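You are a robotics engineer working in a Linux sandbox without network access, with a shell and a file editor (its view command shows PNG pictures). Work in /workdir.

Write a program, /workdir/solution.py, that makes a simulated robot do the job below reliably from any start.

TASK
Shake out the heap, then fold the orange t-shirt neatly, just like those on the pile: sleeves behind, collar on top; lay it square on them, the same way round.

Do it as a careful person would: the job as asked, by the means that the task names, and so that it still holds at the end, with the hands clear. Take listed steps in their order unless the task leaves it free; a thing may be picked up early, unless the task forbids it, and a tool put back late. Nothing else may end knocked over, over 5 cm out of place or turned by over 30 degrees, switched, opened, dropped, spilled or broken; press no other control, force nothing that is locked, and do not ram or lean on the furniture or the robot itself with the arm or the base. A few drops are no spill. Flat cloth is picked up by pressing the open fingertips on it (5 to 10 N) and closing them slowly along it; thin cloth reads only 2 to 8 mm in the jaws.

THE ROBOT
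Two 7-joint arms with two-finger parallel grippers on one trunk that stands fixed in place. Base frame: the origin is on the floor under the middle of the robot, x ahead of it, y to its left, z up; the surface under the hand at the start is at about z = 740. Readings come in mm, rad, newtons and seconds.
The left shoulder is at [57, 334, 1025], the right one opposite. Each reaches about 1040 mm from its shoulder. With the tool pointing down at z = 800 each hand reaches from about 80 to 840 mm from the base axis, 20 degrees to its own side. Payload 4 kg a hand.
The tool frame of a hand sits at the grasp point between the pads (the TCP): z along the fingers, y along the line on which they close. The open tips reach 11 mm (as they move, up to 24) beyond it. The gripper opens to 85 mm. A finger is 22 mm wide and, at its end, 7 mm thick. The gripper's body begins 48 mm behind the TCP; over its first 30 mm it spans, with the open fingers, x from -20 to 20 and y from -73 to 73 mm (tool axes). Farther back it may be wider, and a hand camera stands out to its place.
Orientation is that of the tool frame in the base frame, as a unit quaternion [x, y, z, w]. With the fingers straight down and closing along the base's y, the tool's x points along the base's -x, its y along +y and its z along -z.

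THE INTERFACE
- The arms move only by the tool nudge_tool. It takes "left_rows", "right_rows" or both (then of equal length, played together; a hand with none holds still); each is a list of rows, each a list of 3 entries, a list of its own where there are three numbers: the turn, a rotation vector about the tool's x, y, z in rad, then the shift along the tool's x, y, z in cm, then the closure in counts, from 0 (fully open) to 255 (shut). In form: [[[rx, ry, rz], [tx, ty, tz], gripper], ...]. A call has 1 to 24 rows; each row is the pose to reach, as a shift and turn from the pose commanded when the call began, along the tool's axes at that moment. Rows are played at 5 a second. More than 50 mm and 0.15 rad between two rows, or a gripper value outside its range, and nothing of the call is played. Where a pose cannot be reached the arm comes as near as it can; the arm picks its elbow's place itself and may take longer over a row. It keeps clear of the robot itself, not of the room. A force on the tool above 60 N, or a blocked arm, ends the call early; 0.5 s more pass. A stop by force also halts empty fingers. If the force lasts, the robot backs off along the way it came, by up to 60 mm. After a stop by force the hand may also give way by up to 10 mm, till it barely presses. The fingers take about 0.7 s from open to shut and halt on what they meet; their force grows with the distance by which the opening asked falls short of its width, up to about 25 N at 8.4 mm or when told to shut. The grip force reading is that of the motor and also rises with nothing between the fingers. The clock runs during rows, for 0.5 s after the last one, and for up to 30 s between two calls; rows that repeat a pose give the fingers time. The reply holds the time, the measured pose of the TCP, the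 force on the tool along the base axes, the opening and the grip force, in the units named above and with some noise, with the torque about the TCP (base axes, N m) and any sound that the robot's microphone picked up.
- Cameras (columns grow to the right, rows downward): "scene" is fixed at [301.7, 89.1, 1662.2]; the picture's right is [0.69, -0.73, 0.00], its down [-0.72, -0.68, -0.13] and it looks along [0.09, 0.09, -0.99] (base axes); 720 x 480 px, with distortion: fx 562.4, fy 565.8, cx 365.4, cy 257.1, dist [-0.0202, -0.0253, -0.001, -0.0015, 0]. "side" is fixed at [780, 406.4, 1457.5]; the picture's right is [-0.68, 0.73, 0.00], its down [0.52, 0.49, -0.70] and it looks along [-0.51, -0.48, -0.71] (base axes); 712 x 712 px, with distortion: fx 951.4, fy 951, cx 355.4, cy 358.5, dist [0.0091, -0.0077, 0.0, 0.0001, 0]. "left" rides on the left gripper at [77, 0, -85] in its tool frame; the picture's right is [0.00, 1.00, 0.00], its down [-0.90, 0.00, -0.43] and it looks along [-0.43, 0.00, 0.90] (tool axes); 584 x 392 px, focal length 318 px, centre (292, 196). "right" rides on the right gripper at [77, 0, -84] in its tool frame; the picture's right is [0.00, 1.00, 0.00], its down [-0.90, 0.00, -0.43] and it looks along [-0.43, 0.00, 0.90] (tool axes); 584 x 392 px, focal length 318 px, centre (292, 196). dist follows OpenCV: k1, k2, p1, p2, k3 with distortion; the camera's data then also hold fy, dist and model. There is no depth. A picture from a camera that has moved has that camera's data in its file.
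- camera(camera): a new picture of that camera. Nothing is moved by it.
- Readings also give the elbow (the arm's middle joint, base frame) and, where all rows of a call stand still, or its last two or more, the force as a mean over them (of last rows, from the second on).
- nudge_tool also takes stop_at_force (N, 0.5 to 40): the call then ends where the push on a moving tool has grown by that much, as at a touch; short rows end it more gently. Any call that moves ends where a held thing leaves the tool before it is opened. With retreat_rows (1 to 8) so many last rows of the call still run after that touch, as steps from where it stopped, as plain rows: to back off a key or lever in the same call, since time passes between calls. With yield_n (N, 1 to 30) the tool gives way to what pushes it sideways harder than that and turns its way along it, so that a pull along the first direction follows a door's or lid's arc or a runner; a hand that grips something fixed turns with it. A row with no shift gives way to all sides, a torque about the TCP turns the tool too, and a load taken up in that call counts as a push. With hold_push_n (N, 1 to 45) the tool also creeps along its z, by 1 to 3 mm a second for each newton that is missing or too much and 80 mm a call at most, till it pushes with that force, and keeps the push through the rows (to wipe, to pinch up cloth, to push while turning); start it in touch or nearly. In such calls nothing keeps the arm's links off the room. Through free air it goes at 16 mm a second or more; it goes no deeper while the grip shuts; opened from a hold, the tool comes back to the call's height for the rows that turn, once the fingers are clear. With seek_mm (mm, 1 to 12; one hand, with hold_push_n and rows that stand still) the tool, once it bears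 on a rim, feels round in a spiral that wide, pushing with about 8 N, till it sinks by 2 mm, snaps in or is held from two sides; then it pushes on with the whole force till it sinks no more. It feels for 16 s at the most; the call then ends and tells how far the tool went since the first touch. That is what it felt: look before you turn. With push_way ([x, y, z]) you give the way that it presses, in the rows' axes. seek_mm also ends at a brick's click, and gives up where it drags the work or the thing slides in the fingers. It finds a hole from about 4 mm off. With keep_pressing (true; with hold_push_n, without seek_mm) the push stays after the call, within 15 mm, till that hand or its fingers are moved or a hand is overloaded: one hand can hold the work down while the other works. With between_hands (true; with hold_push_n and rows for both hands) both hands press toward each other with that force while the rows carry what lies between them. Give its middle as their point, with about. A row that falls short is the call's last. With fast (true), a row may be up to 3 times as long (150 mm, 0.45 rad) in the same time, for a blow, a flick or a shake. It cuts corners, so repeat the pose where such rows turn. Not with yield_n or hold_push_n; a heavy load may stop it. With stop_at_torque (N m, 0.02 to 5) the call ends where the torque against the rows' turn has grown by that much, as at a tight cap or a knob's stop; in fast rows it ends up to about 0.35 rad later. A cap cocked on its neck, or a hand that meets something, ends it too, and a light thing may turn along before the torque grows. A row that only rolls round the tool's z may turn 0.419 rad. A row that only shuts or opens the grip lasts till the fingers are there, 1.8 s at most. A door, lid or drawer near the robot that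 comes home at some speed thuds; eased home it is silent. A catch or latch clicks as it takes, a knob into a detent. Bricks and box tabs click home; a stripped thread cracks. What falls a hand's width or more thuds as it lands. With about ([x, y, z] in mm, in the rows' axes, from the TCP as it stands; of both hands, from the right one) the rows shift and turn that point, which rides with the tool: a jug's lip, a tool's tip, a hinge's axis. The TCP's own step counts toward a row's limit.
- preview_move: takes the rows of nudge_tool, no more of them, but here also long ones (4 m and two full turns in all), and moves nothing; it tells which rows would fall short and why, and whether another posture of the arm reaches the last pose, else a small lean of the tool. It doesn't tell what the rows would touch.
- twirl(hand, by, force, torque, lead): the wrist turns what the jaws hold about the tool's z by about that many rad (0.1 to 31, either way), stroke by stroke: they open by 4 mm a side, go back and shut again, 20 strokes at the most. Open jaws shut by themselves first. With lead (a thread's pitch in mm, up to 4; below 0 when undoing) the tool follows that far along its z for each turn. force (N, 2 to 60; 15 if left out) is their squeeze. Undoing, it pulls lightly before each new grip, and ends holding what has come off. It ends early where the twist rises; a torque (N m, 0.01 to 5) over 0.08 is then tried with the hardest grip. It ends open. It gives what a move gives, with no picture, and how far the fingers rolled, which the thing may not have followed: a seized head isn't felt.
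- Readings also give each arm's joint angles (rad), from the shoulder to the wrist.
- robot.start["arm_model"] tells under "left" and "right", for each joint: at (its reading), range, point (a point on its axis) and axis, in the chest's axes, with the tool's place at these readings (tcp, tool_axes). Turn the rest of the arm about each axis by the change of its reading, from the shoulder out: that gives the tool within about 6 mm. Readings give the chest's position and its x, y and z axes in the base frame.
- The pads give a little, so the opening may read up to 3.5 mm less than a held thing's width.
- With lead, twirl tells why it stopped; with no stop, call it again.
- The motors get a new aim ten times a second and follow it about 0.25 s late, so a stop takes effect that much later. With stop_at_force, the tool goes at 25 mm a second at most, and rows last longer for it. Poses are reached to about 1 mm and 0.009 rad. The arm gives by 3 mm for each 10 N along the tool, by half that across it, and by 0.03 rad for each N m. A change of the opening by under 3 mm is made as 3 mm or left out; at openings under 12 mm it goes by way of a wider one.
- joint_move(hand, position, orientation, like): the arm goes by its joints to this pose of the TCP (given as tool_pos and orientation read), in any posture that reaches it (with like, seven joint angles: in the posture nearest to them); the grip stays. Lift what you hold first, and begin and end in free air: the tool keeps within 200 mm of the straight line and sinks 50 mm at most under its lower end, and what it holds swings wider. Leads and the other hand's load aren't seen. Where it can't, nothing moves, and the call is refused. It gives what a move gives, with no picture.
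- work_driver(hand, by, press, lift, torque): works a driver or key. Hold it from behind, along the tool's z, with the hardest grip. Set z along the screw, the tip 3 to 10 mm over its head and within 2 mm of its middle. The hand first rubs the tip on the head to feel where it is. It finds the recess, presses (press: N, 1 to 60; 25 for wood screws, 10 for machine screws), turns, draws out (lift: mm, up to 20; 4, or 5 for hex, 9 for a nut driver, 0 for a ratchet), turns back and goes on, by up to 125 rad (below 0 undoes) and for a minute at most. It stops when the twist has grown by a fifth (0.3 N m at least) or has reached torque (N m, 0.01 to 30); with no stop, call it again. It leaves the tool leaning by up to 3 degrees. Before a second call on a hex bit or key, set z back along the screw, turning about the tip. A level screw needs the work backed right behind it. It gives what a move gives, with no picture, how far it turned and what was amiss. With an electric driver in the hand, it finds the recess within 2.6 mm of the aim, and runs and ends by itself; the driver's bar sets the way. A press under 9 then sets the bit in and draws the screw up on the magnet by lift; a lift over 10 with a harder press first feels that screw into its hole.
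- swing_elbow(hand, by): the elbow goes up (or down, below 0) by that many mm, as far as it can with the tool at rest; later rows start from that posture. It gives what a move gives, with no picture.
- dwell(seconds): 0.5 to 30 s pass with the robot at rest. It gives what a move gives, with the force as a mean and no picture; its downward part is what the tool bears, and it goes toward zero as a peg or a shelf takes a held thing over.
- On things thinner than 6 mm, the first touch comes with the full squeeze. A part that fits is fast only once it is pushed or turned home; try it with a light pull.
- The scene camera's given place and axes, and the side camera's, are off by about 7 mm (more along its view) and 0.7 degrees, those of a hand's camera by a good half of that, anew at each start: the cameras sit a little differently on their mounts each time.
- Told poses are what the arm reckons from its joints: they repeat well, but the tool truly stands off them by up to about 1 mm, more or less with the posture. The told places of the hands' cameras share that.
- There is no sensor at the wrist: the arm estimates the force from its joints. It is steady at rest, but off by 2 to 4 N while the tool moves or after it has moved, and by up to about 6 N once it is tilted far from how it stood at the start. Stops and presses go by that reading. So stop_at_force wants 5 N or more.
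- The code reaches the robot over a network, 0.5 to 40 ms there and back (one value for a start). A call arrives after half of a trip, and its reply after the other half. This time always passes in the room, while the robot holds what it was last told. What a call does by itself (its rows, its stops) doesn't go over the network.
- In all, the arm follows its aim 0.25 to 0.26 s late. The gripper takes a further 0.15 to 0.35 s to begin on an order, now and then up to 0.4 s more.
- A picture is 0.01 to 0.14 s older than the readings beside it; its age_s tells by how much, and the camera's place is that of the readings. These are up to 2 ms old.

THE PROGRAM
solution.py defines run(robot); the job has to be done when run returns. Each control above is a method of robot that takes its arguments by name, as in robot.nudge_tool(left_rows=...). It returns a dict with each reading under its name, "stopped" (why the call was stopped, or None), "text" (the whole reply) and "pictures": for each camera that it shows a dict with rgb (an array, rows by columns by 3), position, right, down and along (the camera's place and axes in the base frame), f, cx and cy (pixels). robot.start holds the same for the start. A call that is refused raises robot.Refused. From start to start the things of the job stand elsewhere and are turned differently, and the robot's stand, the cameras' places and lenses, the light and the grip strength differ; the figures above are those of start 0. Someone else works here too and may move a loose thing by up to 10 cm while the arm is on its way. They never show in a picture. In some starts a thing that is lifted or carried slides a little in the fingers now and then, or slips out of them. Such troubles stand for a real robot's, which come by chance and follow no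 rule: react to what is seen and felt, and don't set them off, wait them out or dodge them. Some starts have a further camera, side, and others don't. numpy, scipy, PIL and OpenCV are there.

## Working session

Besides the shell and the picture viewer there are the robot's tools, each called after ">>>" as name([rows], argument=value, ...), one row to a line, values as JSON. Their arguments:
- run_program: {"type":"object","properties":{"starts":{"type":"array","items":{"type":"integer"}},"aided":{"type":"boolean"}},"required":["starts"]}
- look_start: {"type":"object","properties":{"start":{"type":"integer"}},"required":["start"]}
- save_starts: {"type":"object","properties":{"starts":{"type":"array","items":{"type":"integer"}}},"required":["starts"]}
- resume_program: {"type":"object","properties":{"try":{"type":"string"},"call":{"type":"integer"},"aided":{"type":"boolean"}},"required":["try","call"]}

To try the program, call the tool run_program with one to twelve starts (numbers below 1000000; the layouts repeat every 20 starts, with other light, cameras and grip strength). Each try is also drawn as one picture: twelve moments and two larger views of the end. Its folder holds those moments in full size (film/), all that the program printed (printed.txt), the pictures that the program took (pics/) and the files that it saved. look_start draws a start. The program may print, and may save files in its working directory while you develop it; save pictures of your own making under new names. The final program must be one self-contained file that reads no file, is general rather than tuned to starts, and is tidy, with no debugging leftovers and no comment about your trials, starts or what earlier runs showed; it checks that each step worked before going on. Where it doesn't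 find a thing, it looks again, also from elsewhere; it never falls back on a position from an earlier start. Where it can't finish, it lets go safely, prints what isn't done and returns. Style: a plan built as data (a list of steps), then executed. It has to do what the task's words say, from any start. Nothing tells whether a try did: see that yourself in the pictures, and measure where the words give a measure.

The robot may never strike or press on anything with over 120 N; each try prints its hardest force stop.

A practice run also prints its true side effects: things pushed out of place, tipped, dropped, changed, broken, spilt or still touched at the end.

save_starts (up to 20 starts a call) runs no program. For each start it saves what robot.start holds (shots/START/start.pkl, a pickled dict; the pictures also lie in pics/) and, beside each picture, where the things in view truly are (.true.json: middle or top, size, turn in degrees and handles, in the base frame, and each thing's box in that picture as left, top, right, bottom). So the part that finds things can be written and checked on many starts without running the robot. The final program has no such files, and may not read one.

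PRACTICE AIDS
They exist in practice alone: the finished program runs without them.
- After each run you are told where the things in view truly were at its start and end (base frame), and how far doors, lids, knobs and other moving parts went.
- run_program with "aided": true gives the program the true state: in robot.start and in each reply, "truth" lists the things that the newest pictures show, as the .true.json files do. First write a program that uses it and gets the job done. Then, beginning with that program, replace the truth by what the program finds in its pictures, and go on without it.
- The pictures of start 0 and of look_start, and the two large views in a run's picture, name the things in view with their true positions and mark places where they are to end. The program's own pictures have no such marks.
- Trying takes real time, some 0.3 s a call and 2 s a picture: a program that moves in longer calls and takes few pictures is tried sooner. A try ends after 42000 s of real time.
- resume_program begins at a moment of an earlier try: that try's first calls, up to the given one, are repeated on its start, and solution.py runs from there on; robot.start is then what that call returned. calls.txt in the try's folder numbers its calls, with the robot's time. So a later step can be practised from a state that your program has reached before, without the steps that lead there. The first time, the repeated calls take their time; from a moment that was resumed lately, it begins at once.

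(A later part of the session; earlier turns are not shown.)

```bash
cd /workdir && cat src/a_geo.py src/b_arms.py
```

```text
import bisect
from collections import namedtuple

import cv2
import numpy as np
from scipy import ndimage
from scipy.optimize import least_squares
from scipy.spatial.transform import Rotation

# ---------------------------------------------------------------- geometry
# A hand's pose is [x, y, z, yaw, lean_x, lean_y, opening]: the place of the
# fingertips, the bearing of the camera's side and the lean of the fingers away
# from straight down. The jaws close across the yaw.

TABLE = 740.0
HANDS = ("left", "right")
SIDE = {"left": 1, "right": -1}
OTHER = {"left": "right", "right": "left"}
SHOULDER = {hand: np.array([60.0, 330.0 * SIDE[hand], 1025.0]) for hand in HANDS}
UPPER_ARM, FOREARM, WRIST = 420.8, 314.3, 309.4
JOINT_LIMITS = np.array([3.05, 2.2, 3.05, 2.53, 3.05, 2.04, 3.05])
OPEN = 85.0
UP = np.array([0.0, 0.0, 1.0])


def norm(v):
    return np.linalg.norm(v, axis=-1)


def unit(v):
    return v / np.maximum(norm(v), 1e-9)[..., None]


def heading(angle):
    return np.stack([np.cos(angle), np.sin(angle)], -1)


def bearing(v):
    return np.arctan2(v[..., 1], v[..., 0])


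def wrap(angle):
    return (angle + np.pi) % (2 * np.pi) - np.pi


def place(frame, points):
    """Points given as (along, to the left of) a frame [x, y, angle], in base coordinates."""
    frame, points = np.asarray(frame, float), np.asarray(points, float)
    return (frame[..., :2] + points[..., :1] * heading(frame[..., 2])
            + points[..., 1:2] * heading(frame[..., 2] + np.pi / 2))


def local(frame, points):
    """The inverse of place."""
    return place([0, 0, -frame[2]], np.asarray(points, float)[..., :2] - frame[:2])


def turn(axis, angle):
    """Rotation matrices about the y (1) or z (2) axis."""
    i, j = (axis + 1) % 3, (axis + 2) % 3
    matrix = np.zeros(np.shape(angle) + (3, 3))
    matrix[..., axis, axis] = 1
    matrix[..., i, i] = matrix[..., j, j] = np.cos(angle)
    matrix[..., j, i] = np.sin(angle)
    matrix[..., i, j] = -matrix[..., j, i]
    return matrix


def tool_axes(pose):
    way = bearing(pose[..., 4:6])
    return (turn(2, way) @ turn(1, -norm(pose[..., 4:6])) @ turn(2, pose[..., 3] - way)) * [1, -1, -1]


def tip_length(opening):
    """How far the fingertips reach beyond the TCP."""
    return 24.3 - 57.15 * (1 - np.sqrt(1 - ((opening / 2 - 5) / 57.15) ** 2))


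def tcp_of(pose):
    return pose[..., :3] - tool_axes(pose)[..., 2] * tip_length(pose[..., 6:7])


def posture(hand, pose, swivel):
    """Joint angles, elbow and spare reach at these poses, the elbow swung out by swivel."""
    axes, shoulder, side = tool_axes(pose), SHOULDER[hand], SIDE[hand]
    wrist = tcp_of(pose) - WRIST * axes[..., 2]
    span, line = norm(wrist - shoulder), unit(wrist - shoulder)
    above = unit(UP - line * line[..., 2:])
    swivel = np.asarray(swivel, float)[..., None]
    bend = above * np.cos(swivel) + side * np.cross(above, line) * np.sin(swivel)
    cosine = np.clip((UPPER_ARM**2 + span**2 - FOREARM**2) / (2 * UPPER_ARM * span), -1, 1)[..., None]
    upper = line * cosine + bend * np.sqrt(1 - cosine**2)
    elbow = shoulder + UPPER_ARM * upper
    angles, link = [], np.eye(3)
    for way in (upper, unit(wrist - elbow), axes[..., 2]):
        way = np.einsum("...ji,...j->...i", link, way)
        angles += [bearing(way), np.arccos(np.clip(way[..., 2], -1, 1))]
        link = link @ turn(2, angles[-2]) @ turn(1, angles[-1])
    angles.append(bearing(np.einsum("...ji,...j->...i", link, -axes[..., 0])))
    joints = np.stack(angles, -1) * [-side, 1, side, 1, side, 1, side]
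    backward = np.abs(joints[..., :1]) + np.abs(joints[..., 2:3]) > np.pi
    joints[..., :3] = np.where(backward, wrap(joints[..., :3] * [1, -1, 1] + [np.pi, 0, np.pi]), joints[..., :3])
    return joints, elbow, UPPER_ARM + FOREARM - span


def strain(joints, spare):
    """0 for an easy posture, 1 or more for one that is too near a limit."""
    room = (JOINT_LIMITS - np.abs(joints)).min(-1)
    return np.maximum(np.maximum((0.5 - room) / 0.35, (60 - spare) / 45), 0)


TOOL_BALLS = np.array([[0, 0, 5, 20], [0, 0, -30, 32], [0, 30, -65, 36], [0, -30, -65, 36],
                       [70, 0, -100, 36], [0, 0, -120, 48], [0, 0, -180, 50], [0, 0, -245, 50]], float)
BALL_RADII = np.r_[TOOL_BALLS[:, 3], np.full(9, 55.0), np.full(3, 62.0)]


def arm_balls(hand, tcp, axes, elbow):
    """The middles of the balls that enclose an arm, from the fingers to the foot."""
    shoulder, wrist = SHOULDER[hand], tcp - WRIST * axes[..., 2]
    balls = [tcp + axes @ ball[:3] for ball in TOOL_BALLS]
    balls += [wrist + (elbow - wrist) * part for part in (0, 0.25, 0.5, 0.75)]
    balls += [elbow + (shoulder - elbow) * part for part in (0, 0.2, 0.4, 0.6, 0.8)]
    balls += [shoulder - UP * drop for drop in (0, 70, 140)]
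    return np.stack(np.broadcast_arrays(*balls), -2)


def arm_gap(left, right):
    """The free distance between two arms' balls."""
    squares = (left**2).sum(-1)[..., None] + (right**2).sum(-1)[..., None, :] - 2 * left @ np.swapaxes(right, -1, -2)
    return (np.sqrt(np.maximum(squares, 0)) - BALL_RADII[:, None] - BALL_RADII).min((-1, -2))


# ------------------------------------------------------------------ motion

class Setback(Exception):
    """A step did not go as it should."""


def parked(hand):
    return np.array([380, 430 * SIDE[hand], 1080, 0, 0.3, 0, OPEN])


class Arms:
    """Moves the two hands and keeps their last readings."""

    def __init__(self, robot):
        self.robot, self.reading = robot, robot.start
        self.opening = dict.fromkeys(HANDS, OPEN)

    def read(self, hand, name):
        return np.array(self.reading[f"{hand}_{name}"], float)

    def axes(self, hand):
        return Rotation.from_quat(self.read(hand, "orientation")).as_matrix()

    def holds(self, hand):
        return self.opening[hand] == 0 and self.read(hand, "width") > 0.8

    def balls(self, hand):
        return arm_balls(hand, self.read(hand, "tool_pos"), self.axes(hand), self.read(hand, "elbow"))

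    def pose(self, hand, near_yaw=0.0):
        axes, opening = self.axes(hand), self.opening[hand]
        lean = unit(axes[:2, 2]) * np.arccos(np.clip(-axes[2, 2], -1, 1))
        upright = Rotation.from_rotvec([-lean[1], lean[0], 0]).apply(axes[:, 0])
        tip = self.read(hand, "tool_pos") + axes[:, 2] * tip_length(opening)
        return np.r_[tip, near_yaw + wrap(bearing(upright) - near_yaw), lean, opening]

    def rows(self, hand, poses):
        tcp, axes = self.read(hand, "tool_pos"), self.axes(hand)
        turns = Rotation.from_matrix(axes.T @ tool_axes(poses)).as_rotvec()
        shifts = (tcp_of(poses) - tcp) @ axes / 10
        closures = np.round(255 * (1 - poses[:, 6] / OPEN))
        return [[a.tolist(), b.tolist(), int(c)] for a, b, c in zip(turns, shifts, closures)]

    def move(self, paths, fast=False):
        """Takes each hand through its poses, the hands in step. Tells why it stopped, if it did."""
        paths = {hand: np.atleast_2d(path) for hand, path in paths.items()}
        paths = {hand: np.vstack([self.pose(hand, path[0, 3]), path]) for hand, path in paths.items()}
        counts = 1
        for path in paths.values():
            steps = np.diff(path, axis=0)
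            turning = np.hypot(np.abs(steps[:, 3]) + 0.3 * norm(steps[:, 4:6]), norm(steps[:, 4:6]))
            needed = np.maximum(norm(np.diff(tcp_of(path), axis=0)) / 44, turning / 0.13) / (3 if fast else 1)
            counts = np.maximum(counts, np.ceil(needed).astype(int))
        marks = np.concatenate([leg + np.arange(1, n + 1) / n for leg, n in enumerate(counts)])
        for first in range(0, len(marks), 24):
            poses = {hand: np.stack([np.interp(marks[first:first + 24], np.arange(len(path)), column)
                                     for column in path.T], -1) for hand, path in paths.items()}
            try:
                self.reading = self.robot.nudge_tool(
                    fast=fast, **{f"{hand}_rows": self.rows(hand, part) for hand, part in poses.items()})
            except self.robot.Refused as refusal:
                return f"refused: {refusal}"
            self.opening.update({hand: part[-1, 6] for hand, part in poses.items()})
            if self.reading["stopped"]:
                return self.reading["stopped"]
            if any(self.miss(hand, part[-1]) > 25 for hand, part in poses.items()):
                return "a hand fell short"
        return None

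    def miss(self, hand, pose):
        """How far a hand is from a pose, a turn of 0.01 rad counting as 1 mm."""
        off = Rotation.from_matrix(self.axes(hand).T @ tool_axes(pose)).magnitude()
        return norm(self.read(hand, "tool_pos") - tcp_of(pose)) + 100 * off

    def travel(self, hand, pose, swivel=0.4, slack=60):
        """Takes an empty hand through free air to a pose, with its elbow within slack of its place."""
        joints, elbow, _ = posture(hand, pose, swivel)

        def there():
            return self.miss(hand, pose) < 8 and norm(self.read(hand, "elbow") - elbow) < slack

        if not there() and abs(joints[6] - self.read(hand, "joint angles")[6]) < 2.0:
            self.move({hand: [pose, pose]}, fast=True)
        if not there():
            try:
                self.reading = self.robot.joint_move(
                    hand=hand, position=tcp_of(pose).tolist(), like=joints.tolist(),
                    orientation=Rotation.from_matrix(tool_axes(pose)).as_quat().tolist())
            except self.robot.Refused as refusal:
                if self.miss(hand, pose) > 25:
                    raise Setback(f"the {hand} arm found no way: {refusal}")
        if self.opening[hand] != pose[6]:
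            self.move({hand: pose})

    def park(self, hand):
        self.travel(hand, parked(hand), slack=400)
```

```bash
cd /workdir && cat src/c_see.py src/d_plan.py
```

```text
# ------------------------------------------------------------------ seeing
# Pictures are redrawn from above on one grid that covers the robot's reach.

CELL = 2.0
GRID = np.stack(np.meshgrid(np.arange(-400, 1300, CELL), np.arange(-1400, 1400, CELL), indexing="ij"), -1)
CAMERA_ON_TOOL = np.array([77.0, 0.0, -85.0])
CAMERA_TILT = 0.445


def finger_boxes(opening):
    """The corners of boxes around the pads and knuckles, in tool axes."""
    half, tip = opening / 2, tip_length(opening)
    return [np.array([[x, side * y, z] for x in xs for y in ys for z in zs])
            for side in (-1, 1)
            for xs, ys, zs in (((-13, 13), (half - 2, half + 12), (tip - 41, tip + 2)),
                               ((-20, 20), (half - 4, 76), (-60, tip - 39)))]


def project(picture, points):
    """The pixels at which a picture shows these points; far outside it for those it cannot show."""
    offset = points - picture["position"]
    depth = np.maximum(offset @ picture["along"], 1.0)
    x, y = offset @ picture["right"] / depth, offset @ picture["down"] / depth
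    if "dist" in picture:
        k1, k2, p1, p2, k3 = picture["dist"]
        r2 = np.minimum(x * x + y * y, 1.2)
        gain = 1 + r2 * (k1 + r2 * (k2 + r2 * k3))
        x, y = (x * gain + 2 * p1 * x * y + p2 * (r2 + 2 * x * x),
                y * gain + 2 * p2 * x * y + p1 * (r2 + 2 * y * y))
    pixels = np.stack([picture["f"] * x + picture["cx"], picture.get("fy", picture["f"]) * y + picture["cy"]], -1)
    return np.clip(pixels, -9999, 9999)


class View:
    """A picture, with the parts that the robot itself hides marked."""

    def __init__(self, picture, arms, camera):
        self.picture = {key: np.asarray(value) for key, value in picture.items()}
        self.clear = np.ones(self.picture["rgb"].shape[:2], np.uint8)
        for hand in HANDS:
            balls = list(zip(arms.balls(hand), BALL_RADII))
            if hand == camera:
                balls = balls[len(TOOL_BALLS) + 1:]
                for box in finger_boxes(arms.opening[hand]):
                    self.hide(arms.read(hand, "tool_pos") + box @ arms.axes(hand).T)
            else:
                balls.append((arms.read(hand, "tool_pos") - 15 * arms.axes(hand)[:, 2], 62))
            ring = heading(np.arange(12) * np.pi / 6) @ np.array([self.picture["right"], self.picture["down"]])
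            for middle, radius in balls:
                if (middle - self.picture["position"]) @ self.picture["along"] > radius:
                    self.hide(middle + ring * radius * 1.3)

    def slips(self):
        """How what it shows on the table shifts as the camera shifts to its right and down."""
        axes, along = np.array([self.picture["right"], self.picture["down"]]), self.picture["along"]
        return (axes - axes[:, 2:] * along / along[2])[:, :2].T

    def correct(self, shift):
        self.picture["position"] = self.picture["position"] + shift @ np.array([self.picture["right"], self.picture["down"]])

    def hide(self, points):
        cv2.fillConvexPoly(self.clear, cv2.convexHull(project(self.picture, points).astype(np.int32)), 0)

    def overhead(self, height=3.0, points=GRID):
        """The colours of these points at a height over the table, and which of them are in view."""
        points = np.concatenate([points, np.full(points.shape[:-1] + (1,), TABLE + height)], -1)
        pixels = project(self.picture, points).astype(np.float32)
        colours = cv2.remap(self.picture["rgb"], pixels, None, cv2.INTER_LINEAR, borderMode=cv2.BORDER_REPLICATE)
        seen = cv2.remap(self.clear, pixels, None, cv2.INTER_NEAREST) > 0
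        return colours.astype(np.float32) + 2, seen


def is_orange(colours):
    red, green, blue = np.moveaxis(colours, -1, 0)
    return (blue < 0.5 * red) & (green < 0.86 * red) & (green > 0.45 * red) & (green > 1.2 * blue) & (red > 30)


def is_teal(colours):
    red, green, blue = np.moveaxis(colours, -1, 0)
    return (red < 0.78 * green) & (blue < 1.15 * green) & (blue > 0.75 * green) & (green > 30)


def disc(radius):
    size = 2 * int(round(radius / CELL)) + 1
    return cv2.getStructuringElement(cv2.MORPH_ELLIPSE, (size, size))


def morph(mask, kind, radius):
    return cv2.morphologyEx(mask.astype(np.uint8), kind, disc(radius)) > 0


def largest(mask, least=0.0):
    """The largest connected part of a mask, its holes filled; None if it is under least mm²."""
    labels, count = ndimage.label(mask)
    sizes = np.bincount(labels.ravel(), minlength=2)[1:] * CELL**2
    return ndimage.binary_fill_holes(labels == 1 + sizes.argmax()) if count and sizes.max() >= least else None


def eye_pose(hand, target, height, roll=0.0):
    """A pose from which the hand's camera looks down on a place, its own fingers out of the way."""
    offset = target - SHOULDER[hand][:2]
    way, out = bearing(offset), np.clip(norm(offset) - 0.15 * height, 400, 520 if roll else 620)
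    lean = (CAMERA_TILT - 0.15) * heading(way + roll) + np.arctan2(norm(offset) - out, height) * heading(way)
    pose = np.r_[SHOULDER[hand][:2] + out * heading(way), TABLE + height, way + roll, lean, OPEN]
    pose[:3] += tool_axes(pose) @ (UP * tip_length(OPEN) - CAMERA_ON_TOOL)
    return pose


def sort_surfaces(colours, seen, known):
    """The bare table in a view (even, grey and joined to what is known of it), and how coloured and light all is."""
    shade = cv2.GaussianBlur(np.log(colours + 10), (0, 0), 1.0)
    even = seen & (np.hypot(*np.gradient(shade, CELL, axis=(0, 1))).max(-1) < 0.014)
    tint = shade - shade.mean(-1, keepdims=True)
    sample = tint[even & known & (colours.max(-1) < 250)]
    colouring = np.minimum(norm(tint), norm(tint - (np.median(sample, axis=0) if len(sample) else 0)))
    labels, count = ndimage.label(morph(even & (colouring < 0.08), cv2.MORPH_OPEN, 10))
    shares = np.bincount(labels[known], minlength=count + 1)
    shares[0] = 0
    belongs = (shares >= max(shares.max(), 1)) | (shares > 0.6 * np.bincount(labels.ravel()))
    table = morph(morph(belongs[labels], cv2.MORPH_CLOSE, 10), cv2.MORPH_DILATE, 4)
    lightness = shade.mean(-1)
    return table, colouring, lightness - (np.median(lightness[table]) if table.any() else 0)


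def clearance(mask):
    """For each cell, how far it lies inside the mask; below 0 outside it."""
    inside, outside = (cv2.distanceTransform(m.astype(np.uint8), cv2.DIST_L2, 5) for m in (mask, ~mask))
    return np.clip((inside - outside) * CELL, -500, 500)


def sample(field, points):
    index = np.round((points[..., :2] - GRID[0, 0]) / CELL).astype(int)
    return field[np.clip(index[..., 0], 0, field.shape[0] - 1), np.clip(index[..., 1], 0, field.shape[1] - 1)]


class Chart:
    """Where the table is free and where other things stand; the newest view of a thing counts."""

    def __init__(self):
        self.votes = np.zeros(GRID.shape[:2], int)
        self.coloured = np.zeros(GRID.shape[:2], bool)
        self.dark = np.zeros(GRID.shape[:2], bool)
        self.to_things = self.room = None

    def update(self, view, shirt):
        colours, seen = view.overhead(0.0)
        around = morph(shirt, cv2.MORPH_DILATE, 80)
        cloth = ndimage.binary_fill_holes(morph(is_orange(colours), cv2.MORPH_OPEN, 6))
        seen &= ~(morph(cloth | shirt, cv2.MORPH_DILATE, 16) & around)
        known = self.votes > 0 if self.votes.any() else around
        table, colouring, lightness = sort_surfaces(colours, seen, known)
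        judged = morph(seen, cv2.MORPH_ERODE, 10)
        self.votes += judged * np.where(table, 1, -1)
        self.coloured = np.where(judged, ~table & (colouring > 0.16), self.coloured)
        self.dark = np.where(judged, ~table & (lightness < -0.55), self.dark)
        top = np.zeros(GRID.shape[:2], np.uint8)
        bare = largest(morph(self.votes > 0, cv2.MORPH_OPEN, 16))
        if bare is not None:
            cv2.fillConvexPoly(top, cv2.convexHull(cv2.findNonZero(bare.astype(np.uint8))), 1)
        things = morph(self.coloured | (self.dark & (top > 0)), cv2.MORPH_OPEN, 8)
        self.to_things = clearance(~ndimage.binary_fill_holes(morph(things, cv2.MORPH_CLOSE, 40)))
        self.room = np.minimum(clearance(top > 0), self.to_things)


# ---------------------------------------------------------------- planning
# A track is what one hand's fingertips have to do: rows of
# [x, y, height over the table, bearing of the pinched ridge, opening, grounded].
# Where it is grounded both fingertips have to meet the table alike.

WRIST_TO_TIP = WRIST + 24
EASY_SPAN = 680.0
THING_HEIGHT = 85.0
NO_WAY = 100.0


def lean_needed(hand, track, way):
    """The least lean toward a bearing that brings the wrist within easy reach."""
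    offset, rise = track[..., :2] - SHOULDER[hand][:2], TABLE + track[..., 2] - SHOULDER[hand][2]
    ahead = np.maximum((offset * heading(way)).sum(-1), 1.0)
    excess = (norm(offset)**2 + rise**2 + WRIST_TO_TIP**2 - EASY_SPAN**2) / (2 * WRIST_TO_TIP)
    lean = np.arcsin(np.clip(excess / np.hypot(ahead, rise), -1, 1)) + np.arctan2(rise, ahead)
    return np.clip(np.maximum(lean, (track[..., 2] - 220) / 450), 0, np.where(track[..., 2] < 120, 1.05, 1.5))


def follow(hand, track, twist, slant):
    """The poses for a track, with the hand twisted off the ridge and slanted toward its camera."""
    yaw = track[..., 3] + twist
    way = np.where(track[..., 5] > 0, yaw, bearing(track[..., :2] - SHOULDER[hand][:2]))
    lean = lean_needed(hand, track, way)[..., None] * heading(way) + np.asarray(slant)[..., None] * heading(yaw)
    height = TABLE + track[..., 2] + 10 * np.sin(norm(lean))
    return np.stack(np.broadcast_arrays(track[..., 0], track[..., 1], height, yaw,
                                        lean[..., 0], lean[..., 1], track[..., 4]), -1)


STYLES = np.array([(twist, slant, swivel) for twist in np.arange(-12, 12) * np.pi / 12
                   for slant in (0, -0.3, 0.3) for swivel in (0.45, 0.0, 0.9)])


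def styles_for(hand, track, fussiness, chart):
    """The ways for one hand to follow a track, the best first: their costs, styles and arm balls."""
    twist, slant, swivel = STYLES.T[..., None]
    poses = follow(hand, track, twist, slant)
    joints, elbows, spare = posture(hand, poses, swivel)
    balls = arm_balls(hand, tcp_of(poses), tool_axes(poses), elbows)
    worst = strain(joints, spare).max(-1)
    swing = np.abs(np.diff(joints[..., 4:], axis=1)).max((1, 2))
    low = balls[..., 2] - BALL_RADII - TABLE
    crowding = np.minimum(BALL_RADII - sample(chart.to_things, balls), THING_HEIGHT - low).max((1, 2))
    cost = (fussiness * np.sin(twist[:, 0])**2 + 0.3 * np.abs(slant[:, 0]) + 0.2 * np.abs(swivel[:, 0] - 0.45)
            + (norm(poses[..., 4:6]) * track[:, 5]).max(-1)**4 + 2 * worst**2 + 0.1 * np.abs(joints[..., 6]).max(-1)
            + (np.maximum(crowding, 0) / 25)**2 + NO_WAY * ((worst > 1) | (swing > 2) | (low[..., 2:].min((1, 2)) < 0)))
    best = np.argsort(cost)[:(cost < NO_WAY).sum()]
    return cost[best], STYLES[best], balls[best]


def share_out(tracks, fussiness, chart, orders=(HANDS, HANDS[::-1])):
    """Gives two tracks to the hands. Returns the cost and, by hand, its track and style."""
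    best = NO_WAY, None
    for order in orders:
        given = dict(zip(order, tracks))
        if any((norm(track[:, :2] - SHOULDER[hand][:2]) > 1060).any() for hand, track in given.items()):
            continue
        (left_costs, left_styles, left_balls), (right_costs, right_styles, right_balls) = (
            styles_for(hand, given[hand], fussiness, chart) for hand in HANDS)
        sums = left_costs[:, None] + right_costs
        ranking = np.argsort(sums, axis=None)[:900]
        for first in range(0, len(ranking), 60):
            i, j = np.unravel_index(ranking[first:first + 60], sums.shape)
            if sums[i[0], j[0]] > best[0] - 0.1:
                break
            gaps = arm_gap(left_balls[i], right_balls[j]).min(-1)
            costs = sums[i, j] + (np.maximum(50 - gaps, 0) / 30)**2 + NO_WAY * (gaps < 10)
            k = costs.argmin()
            if costs[k] < best[0]:
                best = costs[k], {"left": (given["left"], left_styles[i[k]]),
                                  "right": (given["right"], right_styles[j[k]])}
    return best


def give_to_one(track, fussiness, chart):
    """Gives a track to the hand that follows it best. Returns the cost and the job."""
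    best = NO_WAY, None
    for hand in HANDS:
        costs, styles, _ = styles_for(hand, track, fussiness, chart)
        if len(costs) and costs[0] < best[0]:
            best = costs[0], {hand: (track, styles[0])}
    return best


def cheapest(options, purpose):
    """The option of least cost; each begins with its cost and its job."""
    options = [option for option in options if option[1]]
    if not options:
        raise Setback(f"the arms have no way to {purpose}")
    return min(options, key=lambda option: option[0])
```

```bash
cd /workdir && cat src/e_do.py src/f_shape.py
```

```text
# ---------------------------------------------------------------- handling
# A job gives each working hand its track and the style in which it follows it.

HOVER = 110.0


def poses_of(job, rows=slice(None)):
    return {hand: follow(hand, track[rows], *style[:2]) for hand, (track, style) in job.items()}


def raised(pose, rise, opening=None):
    return np.r_[pose[:2], pose[2] + rise, pose[3:6], pose[6] if opening is None else opening]


def approach(arms, job):
    """Brings the hands over the starts of their tracks, the one that is out already first if it can."""
    starts = poses_of(job, 0)
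    order = sorted(HANDS, key=lambda hand: (hand in job, -arms.miss(hand, parked(hand))))

    def bring(hands, rise):
        for hand in hands:
            if hand in job:
                arms.travel(hand, raised(starts[hand], rise), job[hand][1][2])
            else:
                arms.park(hand)

    try:
        bring(order, HOVER + 60)
    except Setback:
        for hand in order[::-1]:
            arms.park(hand)
        bring(order[::-1], HOVER + 140)
    arms.move({hand: raised(pose, HOVER) for hand, pose in starts.items()})


def press(arms, job):
    """Sets the open fingertips down on the cloth."""
    starts = poses_of(job, 0)
    trouble = arms.move({hand: [raised(pose, rise) for rise in (30, 14, 3, 0)] for hand, pose in starts.items()})
    if trouble:
        raise Setback(f"the fingers did not get down on the cloth: {trouble}")


def pinch(arms, job):
    """Closes the pressed fingertips along the cloth and makes sure that they hold it."""
    arms.move({hand: [raised(pose, rise, 0) for rise in (1.5, 1.8, 2.1)] for hand, pose in poses_of(job, 0).items()})
    if not all(arms.holds(hand) for hand in job):
        raise Setback("a pinch came up empty")


def carry(arms, job, rows=slice(1, None)):
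    trouble = arms.move(poses_of(job, rows))
    if trouble:
        raise Setback(f"the cloth did not come along: {trouble}")


def shake(arms, job, row, way):
    """Flaps what the hands hold to and fro along a bearing."""
    swing, dip = np.r_[45 * heading(way), np.zeros(5)], np.r_[0, 0, 25, np.zeros(4)]
    trouble = arms.move({hand: [pose + swing, pose + swing, pose - swing - dip, pose - swing - dip] * 2 + [pose] * 2
                         for hand, pose in poses_of(job, row).items()}, fast=True)
    if trouble:
        raise Setback(f"the shaking went wrong: {trouble}")


def let_go(arms, away, opening=30):
    """Opens the fingers and draws each hand up and away by its shift."""
    paths = {}
    for hand, shift in away.items():
        pose, shift = arms.pose(hand), np.r_[shift, np.zeros(5)]
        paths[hand] = [raised(pose, rise, max(opening, pose[6])) + part * shift
                       for rise, part in ((1, 0), (2, 0), (3, 0), (25, 0.5), (HOVER, 1))]
    if arms.move(paths):
        arms.move({hand: path[-1] for hand, path in paths.items()})


# ------------------------------------------------------------------ shapes
# The shirt's frame stands on the middle of its hem and points to its collar.
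# A folded shirt's frame stands on its middle and points to its collar too.

BODY_HALF, ARMPIT, SHIRT_LENGTH = 159.0, 255.0, 432.0
FOLDED_HALF, FOLDED_LENGTH, PILE_HEIGHT = 94.0, 226.0, 54.0


def stroke(*corners):
    """Points every few mm along a line through these corners."""
    corners = np.array(corners, float)
    return np.vstack([np.linspace(a, b, int(norm(b - a) / 8) + 2)[:-1] for a, b in zip(corners, corners[1:])])


def both_sides(points):
    return np.vstack([points, points * [1, -1]])


HEM = both_sides(stroke((0, 0), (3, 130)))
FLANK = stroke((25, BODY_HALF), (ARMPIT - 25, BODY_HALF))
NECKLINE = both_sides(stroke((419, 0), (421, 25), (SHIRT_LENGTH, 50), (420, 60), (410, 85)))
SHOULDER_LINE = stroke((410, 85), (390, 135))
FOLDED = both_sides(stroke((-110, 0), (-108, 70), (-98, 85), (0, 90), (88, 91), (98, 64), (110, 52), (101, 25), (100, 0)))
COLLAR_ARC = both_sides(stroke((42, 0), (47, 22), (62, 40), (80, 50)))


def fit_outline(mask, outline, guesses):
    """The frame that lays an outline best along a mask's edge, and how far off it lies on average."""
    field = clearance(mask)

    def offsets(frame):
        index = (place(frame[..., None, :], outline) - GRID[0, 0]) / CELL
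        return ndimage.map_coordinates(field, np.moveaxis(index, -1, 0), order=1, mode="nearest")

    def misfit(frame):
        return np.minimum(np.abs(offsets(frame)), 30).mean(-1)

    guesses = np.atleast_2d(guesses)
    fits = np.array([least_squares(offsets, guess, x_scale=[1, 1, 0.005], loss="cauchy", f_scale=5).x
                     for guess in guesses[np.argsort(misfit(guesses))[:6]]])
    return fits[misfit(fits).argmin()], misfit(fits).min()


def guesses_around(mask, middle):
    """Frames at all angles that put a given point of theirs on the middle of a mask."""
    frames = np.c_[np.tile(GRID[mask].mean(0), (72, 1)), np.arange(72) * np.pi / 36]
    return np.c_[place(frames, -np.array(middle, float)), frames[:, 2]]


def extent(mask, frame, starts, way):
    """How far a mask reaches from each of these places of a frame, in a direction of that frame."""
    lengths = np.arange(-120, 320.0)
    points = np.array(starts, float)[..., None, :] + lengths[:, None] * way
    return np.where(sample(mask, place(frame, points)), lengths, lengths[0]).max(-1)


def edge(mask, frame, along, side):
    """How far out to a side a mask's edge lies, at these places along a frame."""
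    return extent(mask, frame, np.c_[along, np.zeros(len(along))], (0, side))


def midline(mask, frame, along):
    return (edge(mask, frame, along, 1) - edge(mask, frame, along, -1)) / 2


def tip_of(mask, point, depth):
    """The middle of what a mask has within some depth of a point on its edge."""
    cells = GRID[mask]
    return cells[norm(cells - point) < depth].mean(0)


def farthest_tips(mask):
    hull = GRID[tuple(cv2.convexHull(cv2.findNonZero(mask.astype(np.uint8)))[:, 0, ::-1].T)]
    spans = norm(hull[:, None] - hull)
    return [tip_of(mask, hull[i], 31) for i in np.unravel_index(spans.argmax(), spans.shape)]


def find_hem(mask, expected=None):
    """The frame in which a mask ends like the lower part of a shirt, and its misfit."""
    field = ndimage.gaussian_filter(clearance(mask), 8)
    inward = bearing(np.stack(np.gradient(field), -1))
    rim = mask & ~morph(mask, cv2.MORPH_ERODE, 2)
    guesses = np.c_[GRID[rim], inward[rim]][::3]
    if expected is not None and (ahead := np.cos(guesses[:, 2] - expected[2]) > 0.7).any():
        guesses = guesses[ahead]
    return fit_outline(mask, np.vstack([HEM, both_sides(FLANK[FLANK[:, 0] < 170])]), guesses)


def hem_corner(mask, frame, side):
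    cells = local(frame, GRID[mask]) * [1, side]
    cells = cells[(cells[:, 0] < 120) & (cells[:, 1] > 0)]
    return place(frame, cells[(cells[:, 1] - cells[:, 0]).argmax()] * [1, side])


def print_of(colours, mask):
    """Where the blue print on the shirt's front shows."""
    red, _, blue = np.moveaxis(colours, -1, 0)
    return morph(morph(mask, cv2.MORPH_ERODE, 4) & (blue > 1.1 * red), cv2.MORPH_OPEN, 4)


def collar_contrast(colours, mask, frame):
    """How much darker than its surroundings the arc is where a folded shirt's collar should be."""
    shade = np.log(colours.mean(-1) + 1)
    dip = cv2.GaussianBlur(shade, (0, 0), 4.0) - cv2.GaussianBlur(shade, (0, 0), 1.0)
    shifts = np.array([(along, left) for along in range(-20, 21, 2) for left in range(-14, 15, 2)], float)
    return sample(dip * mask, place(frame, COLLAR_ARC + shifts[:, None])).mean(-1).max()


def find_pile(colours, mask):
    """The frame of the pile's top shirt, turned toward the end that shows the collar, and its misfit."""
    fit = fit_outline(mask, FOLDED, guesses_around(mask, (0, 0)))
    fits = fit, fit_outline(mask, FOLDED, fit[0] + [0, 0, np.pi])
    return min(fits, key=lambda fit: fit[1] - 100 * collar_contrast(colours, mask, fit[0]))


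def find_packet(colours, mask):
    """The frame of the folded shirt, turned away from the end with the print, and its misfit."""
    guesses, printed = guesses_around(mask, (0, 0)), print_of(colours, mask)
    if printed.sum() * CELL**2 < 300:
        raise Setback("the front of the folded shirt does not show")
    away = bearing(GRID[mask].mean(0) - GRID[printed].mean(0))
    frame, misfit = fit_outline(mask, FOLDED, guesses[np.cos(guesses[:, 2] - away) > 0.7])
    along = np.arange(-70, 71, 10.0)
    slope, offset = np.polyfit(along, midline(mask, frame, along), 1)
    frame = np.r_[place(frame, (0, offset)), frame[2] + slope]
    across = np.c_[np.zeros(13), np.arange(-60, 61, 10)]
    ahead, behind = extent(mask, frame, across, (1, 0)).max(), np.median(extent(mask, frame, across, (-1, 0)))
    return np.r_[place(frame, ((ahead - behind) / 2, 0)), frame[2]], misfit


def find_shirt(mask, guess, open_sides):
    """The frame of the shirt lying flat with these sides not yet folded in, and its misfit."""
    outline = [HEM[np.abs(HEM[:, 1]) < 70], NECKLINE[np.abs(NECKLINE[:, 1]) < 65]]
    for side in open_sides:
        outline += [part * [1, side] for part in (HEM[HEM[:, 1] > 70], FLANK, SHOULDER_LINE)]
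    guesses = guess + np.array([(x, y, turn) for x in (-30, 0, 30) for y in (-30, 0, 30) for turn in (-0.15, 0, 0.15)])
    return fit_outline(mask, np.vstack(outline), guesses)
```

```bash
cd /workdir && cat src/g_eyes.py src/h_tracks.py
```

```text
# ----------------------------------------------------------------- looking

Sight = namedtuple("Sight", "colours mask")
COLOUR_OF = {"shirt": is_orange, "pile": is_teal}
SEARCH_PLACES = [np.array(spot, float) for spot in ((550, -200), (550, 200), (450, -700), (450, 700))]


def nearest_hand(target):
    return min(HANDS, key=lambda hand: norm(target - SHOULDER[hand][:2]))


def patch_of(thing, colours, seen, least=8000):
    return largest(morph(COLOUR_OF[thing](colours) & seen, cv2.MORPH_OPEN, 4), least)


class Eyes:
    """Finds the shirt and the pile with the cameras, and charts the table on the way."""

    def __init__(self, arms):
        self.arms, self.chart = arms, Chart()
        self.places, self.mounts = {}, {}
        self.shirt = np.zeros(GRID.shape[:2], bool)
        self.notice([View(picture, arms, camera) for camera, picture in arms.robot.start["pictures"].items()])

    def notice(self, views):
        """Keeps the places of things that show in these views and have no place yet."""
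        for thing in COLOUR_OF.keys() - self.places.keys():
            masks = [mask for view in views if (mask := patch_of(thing, *view.overhead(30))) is not None]
            if masks:
                self.places[thing] = GRID[max(masks, key=np.sum)].mean(0)

    def picture(self, camera):
        view = View(self.arms.robot.camera(camera=camera)["pictures"][camera], self.arms, camera)
        view.correct(self.mounts.get(camera, np.zeros(2)))
        return view

    def look_at(self, target, distance=620, roll=0.0):
        hand = nearest_hand(target)
        self.arms.park(OTHER[hand])
        self.arms.travel(hand, eye_pose(hand, target, distance, roll), slack=400)
        return self.picture(hand)

    def calibrate(self, thing, height):
        """Finds how the nearest camera is off on its mount: rolled both ways it must show a thing in one place."""
        target, middles, slips = self.places[thing], [], []
        for roll in (-1.1, 1.1):
            view = self.look_at(target, 560, roll)
            colours, seen = view.overhead(height)
            mask = patch_of(thing, colours, seen)
            if mask is None or (morph(mask, cv2.MORPH_DILATE, 2) & ~seen).any():
                return
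            middles.append(GRID[mask].mean(0))
            slips.append(view.slips())
        shift = np.linalg.solve(slips[0] - slips[1], middles[1] - middles[0])
        print("mount", nearest_hand(target), shift)
        if norm(shift) < 22:
            self.mounts[nearest_hand(target)] = shift

    def search(self, thing):
        self.places.pop(thing, None)
        for spot in SEARCH_PLACES:
            self.notice([self.look_at(spot), self.picture("scene")])
            if thing in self.places:
                return
        raise Setback(f"the {thing} is nowhere to be seen")

    def find(self, thing, height=3.0, distance=620):
        """A whole view of a thing from above, pieced together from several looks if need be."""
        colours, seen, aside = np.zeros(GRID.shape[:2] + (3,), np.float32), np.zeros(GRID.shape[:2], bool), 0
        for _ in range(5):
            if thing not in self.places:
                self.search(thing)
            if nearest_hand(self.places[thing]) not in self.mounts and not seen.any():
                self.calibrate(thing, height)
            target = self.places.pop(thing)
            view = self.look_at(target + aside, distance)
            new_colours, new_seen = view.overhead(height)
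            colours, seen = np.where(new_seen[..., None], new_colours, colours), seen | new_seen
            mask = patch_of(thing, colours, seen)
            if mask is None:
                continue
            self.places[thing] = GRID[mask].mean(0)
            if thing == "shirt":
                self.shirt = mask
            self.chart.update(view, self.shirt)
            hidden = morph(mask, cv2.MORPH_DILATE, 4) & ~seen
            if hidden.any():
                aside = 0.5 * (GRID[hidden].mean(0) - self.places[thing])
            elif norm(self.places[thing] - target) < 90:
                return Sight(colours, mask)
        raise Setback(f"no look showed the whole {thing}")

    def change_near(self, hand, thing, sight, height, radius):
        """The area near a hand in which a thing's edge is no longer where an earlier sight had it."""
        colours, seen = self.picture(hand).overhead(height)
        now, depth = COLOUR_OF[thing](colours), clearance(sight.mask)
        changed = np.where(now, depth < -12, (depth > 12) & COLOUR_OF[thing](sight.colours))
        near = seen & (norm(GRID - self.arms.pose(hand)[:2]) < radius)
        return morph(near & changed, cv2.MORPH_OPEN, 4).sum() * CELL**2


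# ------------------------------------------------------------------ tracks

ACROSS = np.pi / 2
SLEEVE_LAY = [(110, 406), (10, 336), (90, 236), (200, 126), (320, 36), (370, 18)]
HEM_LAY = [(400, 480), (452, 436), (422, 376), (314, 246), (188, 126), (70, 36), (22, 14)]
LIFT_ROWS = 5
SIDE_GRIPS, SIDE_SLACKS = (22, 330), (32, 38)
HALF_END = 0


def track_in(frame, rows):
    """Rows of [along, left, height, ridge, opening, grounded] in a frame, as a track."""
    rows = np.array(rows, float)
    return np.c_[place(frame, rows[:, :2]), rows[:, 2], rows[:, 3] + frame[2], rows[:, 4:]]


def lay_tracks(frame, half, path):
    """Two tracks, side by side, that lay hanging cloth along a path of (along, height)."""
    return [track_in(frame, [[along, side * half, height, ACROSS, 0, 0] for along, height in path]) for side in (1, -1)]


def lift_tracks(grips, frame, half, path):
    """Two tracks that pinch the cloth at two places, lift it, turn it to a frame and lay it there."""
    facing = frame[2] + wrap(bearing(grips[0] - grips[1]) - ACROSS - frame[2])
    start = np.r_[(grips[0] + grips[1]) / 2, facing, norm(grips[0] - grips[1]) / 2]
    end = np.r_[place(frame, [path[0][0], 0]), frame[2], half]
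    parts = np.array([0, 0.05, 0.3, 0.55, 0.8])[:, None]
    bars = start + parts * (end - start)
    heights = path[0][1] * np.array([0, 0.28, 0.6, 0.82, 0.95])
    grounded = heights == 0
    return [np.vstack([np.c_[place(bars[:, :3], bars[:, 3:] * [0, side]), heights, bars[:, 2] + ACROSS,
                             38 * grounded, grounded], laying])
            for side, laying in zip((1, -1), lay_tracks(frame, half, path))]


def arc(frame, start, end, ridge, opening, rise, landing, steps=8):
    """The track that pinches the cloth at one place of a frame and turns it over to another."""
    start, end, time = np.array(start, float), np.array(end, float), np.linspace(0, 1, steps + 1)[1:]
    part = 0.25 * (1 - np.cos(np.pi * time)) + 0.5 * time
    heights = 2 + landing * time + rise * norm(end - start) / 2 * np.sin(np.pi * time)
    return track_in(frame, [[*start, 0, ridge, opening, 1]]
                    + [[*(start + p * (end - start)), h, ridge, 0, 0] for p, h in zip(part, heights)])


def side_tracks(frame, side, grips=(148, 168), creases=(FOLDED_HALF, FOLDED_HALF), steps=8):
    """The tracks at hem and sleeve that fold a side over, so that it creases this far from the middle."""
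    return [arc(frame, (along, side * grip), (along, side * (2 * crease - grip + slack)), 0, 34, 0.85, 8, steps)
            for along, grip, crease, slack in zip(SIDE_GRIPS, grips, creases, SIDE_SLACKS)]


def half_tracks(frame, start=0.0, end=0.0, steps=10):
    """The tracks that bring the shoulders down on the hem, their middle going from start to end across."""
    return [arc(frame, (402, start + side * 62), (HALF_END, end + side * 62), ACROSS, 38, 0.8, 20, steps)
            for side in (1, -1)]


def push_track(frames, height):
    """The track of open fingers that slide what lies under them through these frames."""
    return np.c_[frames[:, :2], np.full(len(frames), height), frames[:, 2], np.tile([80, 1], (len(frames), 1))]


def draw_track(pile, grip, end):
    """The track that pinches a packet beside the pile and draws it up and across, in the pile's frame."""
    side = np.sign(grip[1])
    lefts = [side * (FOLDED_HALF + 40)] + list(np.linspace(side * (FOLDED_HALF + 20), end[1], 9)[[0, 1, 3, 4, 5, 6, 7, 8]])
    heights = [40, 80, 115, 146, 150, 148, 132, 102, 70]
    alongs = np.interp(range(len(heights)), [0, 3], [grip[0], end[0]])
    return track_in(pile, [[*grip, 2, 0, 50, 1]] + [[*row, 0, 0, 0] for row in zip(alongs, lefts, heights)])


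# ---------------------------------------------------------- a place to work

FOOTPRINT = both_sides(np.array([(0, 0), (0, 80), (0, 160), (85, 160), (170, 160), (260, 170), (300, 190),
                                 (350, 190), (400, 120), (430, 50), (210, 0), (330, 60), (100, 60)], float))
ONE_HANDED = 3.0


def side_cost(frame, side, chart):
    tracks = side_tracks(frame, side, steps=2)
    cost = share_out(tracks, 1, chart)[0]
    return cost if cost < ONE_HANDED else min(cost, ONE_HANDED + sum(give_to_one(t, 1, chart)[0] for t in tracks))


def work_places(chart, order, pile, count=6):
    """Frames in which the hands, in this order, can lay the shirt and then fold it, the best first."""
    def first_costs(frames):
        room = sample(chart.room, place(frames[:, None], FOOTPRINT)).min(-1)
        ends = place(frames[:, None], [(0, 0), (400, 0)])
        far = np.maximum(*(norm(ends - SHOULDER[hand][:2]).max(-1) for hand in HANDS))
        return ((np.maximum(30 - room, 0) / 20)**2 + 0.5 * wrap(frames[:, 2] + np.pi - pile[2])**2 / np.pi
                + NO_WAY * ((room < -10) | (far > 1100)))

    parts = [lambda frame: share_out(lay_tracks(frame, 145, HEM_LAY[1::2] + HEM_LAY[-1:]), 0, chart, [order])[0],
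             lambda frame: share_out(half_tracks(frame, steps=2), 4, chart)[0],
             lambda frame: side_cost(frame, 1, chart),
             lambda frame: side_cost(frame, -1, chart)]
    found = []

    def try_frames(frames):
        costs = first_costs(frames)
        for cost, frame in sorted(zip(costs, map(tuple, frames))):
            bound = found[count - 1][0] if len(found) >= count else NO_WAY
            for part in parts:
                cost += part(np.array(frame)) if cost < bound else 0
            if cost < bound:
                bisect.insort(found, (cost, frame))

    def lattice(*axes):
        return np.stack(np.meshgrid(*axes), -1).reshape(-1, 3)

    try_frames(lattice(np.arange(0, 1000, 40), np.arange(-1000, 1000, 40), np.arange(-15, 15) * np.pi / 15))
    for _, frame in found[:3]:
        try_frames(frame + lattice([-14, 0, 14], [-14, 0, 14], [-0.07, 0, 0.07]))
    return [(cost, np.array(frame)) for cost, frame in found]


def sweeps(start, goal):
    """Smooth ways, bent to either side, of sliding a frame to a goal."""
    time = np.linspace(0, 1, 13)[:, None]
    aside = heading(bearing(goal[:2] - start[:2]) + ACROSS)
    straight = start + time * np.r_[goal[:2] - start[:2], wrap(goal[2] - start[2])]
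    return [straight + np.r_[aside * bend, 0] * np.sin(np.pi * time) for bend in range(-300, 301, 30)]


def sweep_cost(frames, chart):
    """Grows with the length of a way, and where a packet on it nears things or hangs over the table's edge."""
    rim = place(frames[1:, None], FOLDED[::4])
    crowding = np.maximum(25 - sample(chart.to_things, rim).min(-1), 0) / 12
    overhang = np.maximum(-5 - sample(chart.room, rim).min(-1), 0) / 25
    return norm(np.diff(frames[:, :2], axis=0)).sum() / 300 + (crowding**2 + overhang**2).max()
```

```bash
cd /workdir && cat src/i_steps.py
```

```text
# ------------------------------------------------------------------- steps

BESIDE = 262.0
SURVEY = [(-120, 260), (220, 200), (220, -250), (-120, -330)]


class Folder:
    """The steps of the job. Each looks first, and raises a Setback if things are not as it needs them."""

    def __init__(self, robot):
        self.arms = Arms(robot)
        self.eyes = Eyes(self.arms)
        self.chart = self.eyes.chart
        self.pile = self.frame = None
        self.places, self.open_sides = {}, []

    def see_pile(self):
        sight = self.eyes.find("pile", PILE_HEIGHT - 10, 450)
        self.pile, misfit = find_pile(*sight)
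        if misfit > 6:
            raise Setback("the pile does not look like folded shirts")
        return sight

    def work_places(self, order):
        if order not in self.places:
            self.places[order] = work_places(self.chart, order, self.pile)
        return self.places[order]

    def take_hold(self, job, sight, radius=150):
        """Pinches the cloth at the starts of a job's tracks, unless it has moved since it was seen."""
        approach(self.arms, job)
        changes = [self.eyes.change_near(hand, "shirt", sight, 3, radius) for hand in job]
        print("changes", changes)
        if max(changes) > 700:
            raise Setback("the shirt has been moved")
        press(self.arms, job)
        pinch(self.arms, job)

    def hang_and_lay(self, job, sight, frame, away, radius):
        self.take_hold(job, sight, radius)
        carry(self.arms, job, slice(1, LIFT_ROWS + 1))
        shake(self.arms, job, LIFT_ROWS, frame[2])
        carry(self.arms, job, slice(LIFT_ROWS + 1, None))
        let_go(self.arms, dict.fromkeys(job, away * heading(frame[2])))

    def survey(self):
        """Charts the free table around the heap and finds the pile."""
        heap = GRID[self.eyes.find("shirt").mask].mean(0)
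        for spot in place([*heap, bearing(heap)], SURVEY):
            view = self.eyes.look_at(np.maximum(spot, [250, -np.inf]))
            self.chart.update(view, self.eyes.shirt)
            self.eyes.notice([view])
        self.see_pile()

    def shake_out(self):
        """Lifts the heap by its two farthest tips, shakes it and draws it out over the table."""
        sight = self.eyes.find("shirt", distance=520)
        tips = sorted(farthest_tips(sight.mask), key=lambda tip: norm(tip - SHOULDER["left"][:2])
                      - norm(tip - SHOULDER["right"][:2]))
        options = []
        for cost, frame in self.work_places(HANDS)[:12]:
            for shift in (0, -60, 60):
                shifted = np.r_[place(frame, (shift, 0)), frame[2]]
                for grips, crossing in ((tips, 0), (tips[::-1], 10)):
                    lift_cost, job = share_out(lift_tracks(grips, shifted, 192, SLEEVE_LAY), 0.3, self.chart, [HANDS])
                    options.append((lift_cost + 0.3 * cost + abs(shift) / 40 + crossing, job, shifted))
        cost, job, frame = cheapest(options, "lift the heap")
        print("shake", cost, frame, tips, [style for _, style in job.values()])
        self.hang_and_lay(job, sight, frame, 30, 45)
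        self.frame = np.r_[place(frame, (100, 0)), frame[2]]
        self.eyes.places["shirt"] = place(frame, (270, 0))

    def spread(self):
        """Lifts the shirt by the corners of its hem, shakes it and lays it flat, face down."""
        sight = self.eyes.find("shirt")
        hem, misfit = find_hem(sight.mask, self.frame)
        print("hem", hem, misfit, local(self.frame, hem), print_of(*sight).sum() * 4)
        if misfit > 14:
            raise Setback("the hem does not show")
        face_up = print_of(*sight).sum() * CELL**2 > 300
        grips = [tip_of(sight.mask, hem_corner(sight.mask, hem, side), 27) for side in ((-1, 1) if face_up else (1, -1))]
        options = []
        for order in (HANDS, HANDS[::-1]):
            for cost, frame in self.work_places(order):
                lift_cost, job = share_out(lift_tracks(grips, frame, 145, HEM_LAY), 0.5, self.chart, [order])
                options.append((lift_cost + cost, job, frame))
            if any(job for _, job, _ in options):
                break
        cost, job, frame = cheapest(options, "lift the hem")
        print("spread", cost, frame, grips, [style for _, style in job.values()])
        self.hang_and_lay(job, sight, frame, -25, 150)
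        self.frame, self.open_sides = frame, [1, -1]
        self.eyes.places["shirt"] = place(frame, (215, 0))

    def see_flat(self):
        sight = self.eyes.find("shirt", 5)
        self.frame, misfit = find_shirt(sight.mask, self.frame, self.open_sides)
        along = np.array([20, 60, 100, 160, 220, 280, 330, 370])
        print("flat", self.frame, misfit, "L", edge(sight.mask, self.frame, along, 1), "R", edge(sight.mask, self.frame, along, -1))
        if misfit > 9 or print_of(*sight).sum() * CELL**2 > 300:
            raise Setback("the shirt does not lie flat on its face")
        return sight

    def turn_over(self, job, sight, away, opening):
        self.take_hold(job, sight)
        carry(self.arms, job)
        let_go(self.arms, dict.fromkeys(job, away), opening)

    def fold_side(self):
        """Folds a side and its sleeve over the back; the second side is made parallel to the first."""
        sight = self.see_flat()
        side = max(self.open_sides, key=lambda side: side_cost(self.frame, side, self.chart))
        creases = np.full(2, FOLDED_HALF)
        if len(self.open_sides) == 1:
            along = np.arange(30, 361, 15.0)
            first = np.polyval(np.polyfit(along, edge(sight.mask, self.frame, along, -side), 1), SIDE_GRIPS) - FOLDED_HALF
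            creases += np.clip(0.4 * first.mean() - first, -15, 15)
        away = -side * 50 * heading(self.frame[2] + ACROSS)

        def tracks():
            grips = np.minimum(edge(sight.mask, self.frame, SIDE_GRIPS, side) - (11, 20), (152, 168))
            print("side", side, "grips", grips, "creases", creases)
            return side_tracks(self.frame, side, grips, creases)

        cost, job = share_out(tracks(), 1, self.chart)
        print("both", cost, job and [style for _, style in job.values()])
        if cost < ONE_HANDED + 1:
            self.turn_over(job, sight, away, 30)
        else:
            for end in (0, 1):
                if end:
                    sight = self.eyes.find("shirt", 5)
                    self.frame, _ = find_shirt(sight.mask, self.frame, set(self.open_sides) - {side})
                _, job = cheapest([give_to_one(tracks()[end], 3, self.chart)], "fold a side")
                self.turn_over(job, sight, away, 30)
        self.open_sides.remove(side)

    def push(self, job):
        approach(self.arms, job)
        press(self.arms, job)
        carry(self.arms, job)
        let_go(self.arms, dict.fromkeys(job, np.zeros(2)))

    def fold_in_half(self):
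        """Takes the strip by its shoulders and lays them on the hem."""
        sight = self.see_flat()
        start, end = (np.median(midline(sight.mask, self.frame, np.arange(a, a + 101, 10.0))) for a in (280, 20))
        cost, job = share_out(half_tracks(self.frame, start, end), 4, self.chart)
        print("half", start, end, cost, job and [style for _, style in job.values()])
        cheapest([(cost, job)], "fold the strip in half")
        self.turn_over(job, sight, -40 * heading(self.frame[2]), 22)
        self.eyes.places["shirt"] = place(self.frame, (105, 0))

    def see_packet(self, height=12):
        sight = self.eyes.find("shirt", height, 450)
        self.frame, misfit = find_packet(*sight)
        along, across = np.arange(-90, 91, 30.0), np.c_[np.zeros(5), np.arange(-70, 71, 35)]
        print("packet", self.frame, misfit, "L", edge(sight.mask, self.frame, along, 1), "R", edge(sight.mask, self.frame, along, -1),
              "top", extent(sight.mask, self.frame, across, (1, 0)), "fold", extent(sight.mask, self.frame, across, (-1, 0)),
              "collar", 100 * collar_contrast(*sight, self.frame))
        truthline()
        return sight

    def line_up(self):
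        """Slides the folded shirt beside the pile and turns it the same way round."""
        self.see_pile()
        for _ in range(4):
            self.see_packet()
            along, left = local(self.pile, self.frame)
            print("beside", along, left, np.degrees(wrap(self.frame[2] - self.pile[2])))
            if abs(along) < 20 and abs(abs(left) - BESIDE) < 22 and abs(wrap(self.frame[2] - self.pile[2])) < 0.06:
                return
            goals = [np.r_[place(self.pile, (0, side * BESIDE)), self.pile[2]] for side in (1, -1)]
            ways = sorted(((sweep_cost(way, self.chart), way) for goal in goals for way in sweeps(self.frame, goal)),
                          key=lambda option: option[0])[:5]
            options = []
            for way_cost, way in ways:
                for dropped in (0, 3, 6, 9):
                    cost, job = give_to_one(push_track(way[:len(way) - dropped], 4), 0, self.chart)
                    options.append((cost + way_cost + 2 * dropped, job))
            cost, job = cheapest(options, "slide the folded shirt")
            (track, style), = job.values()
            print("push", cost, list(job), style, len(track), track[0, :4], track[-1, :4], ways[0][0])
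            self.push(job)
            self.eyes.places["shirt"] = track[-1, :2]
        raise Setback("the folded shirt did not come to lie beside the pile")

    def lay_on_pile(self):
        """Pinches the folded shirt's near edge and draws it up onto the pile."""
        self.see_pile()
        sight = self.see_packet()
        side = np.sign(local(self.pile, self.frame)[1])
        half = np.median(edge(sight.mask, self.frame, np.arange(-20, 21, 10.0), -side))
        grip = local(self.pile, place(self.frame, (0, -side * (half - 12))))
        cost, job = cheapest([give_to_one(draw_track(self.pile, grip, (0, -side * (half - 9))), 50, self.chart)],
                             "draw the shirt onto the pile")
        print("draw", cost, list(job), [style for _, style in job.values()], grip, half)
        self.turn_over(job, sight, -side * 20 * heading(self.pile[2] + ACROSS), 30)
        self.eyes.places["shirt"] = self.pile[:2]

    def inspect(self):
        self.see_packet(PILE_HEIGHT + 12)
        print("on pile", local(self.pile, self.frame), np.degrees(wrap(self.frame[2] - self.pile[2])))
```

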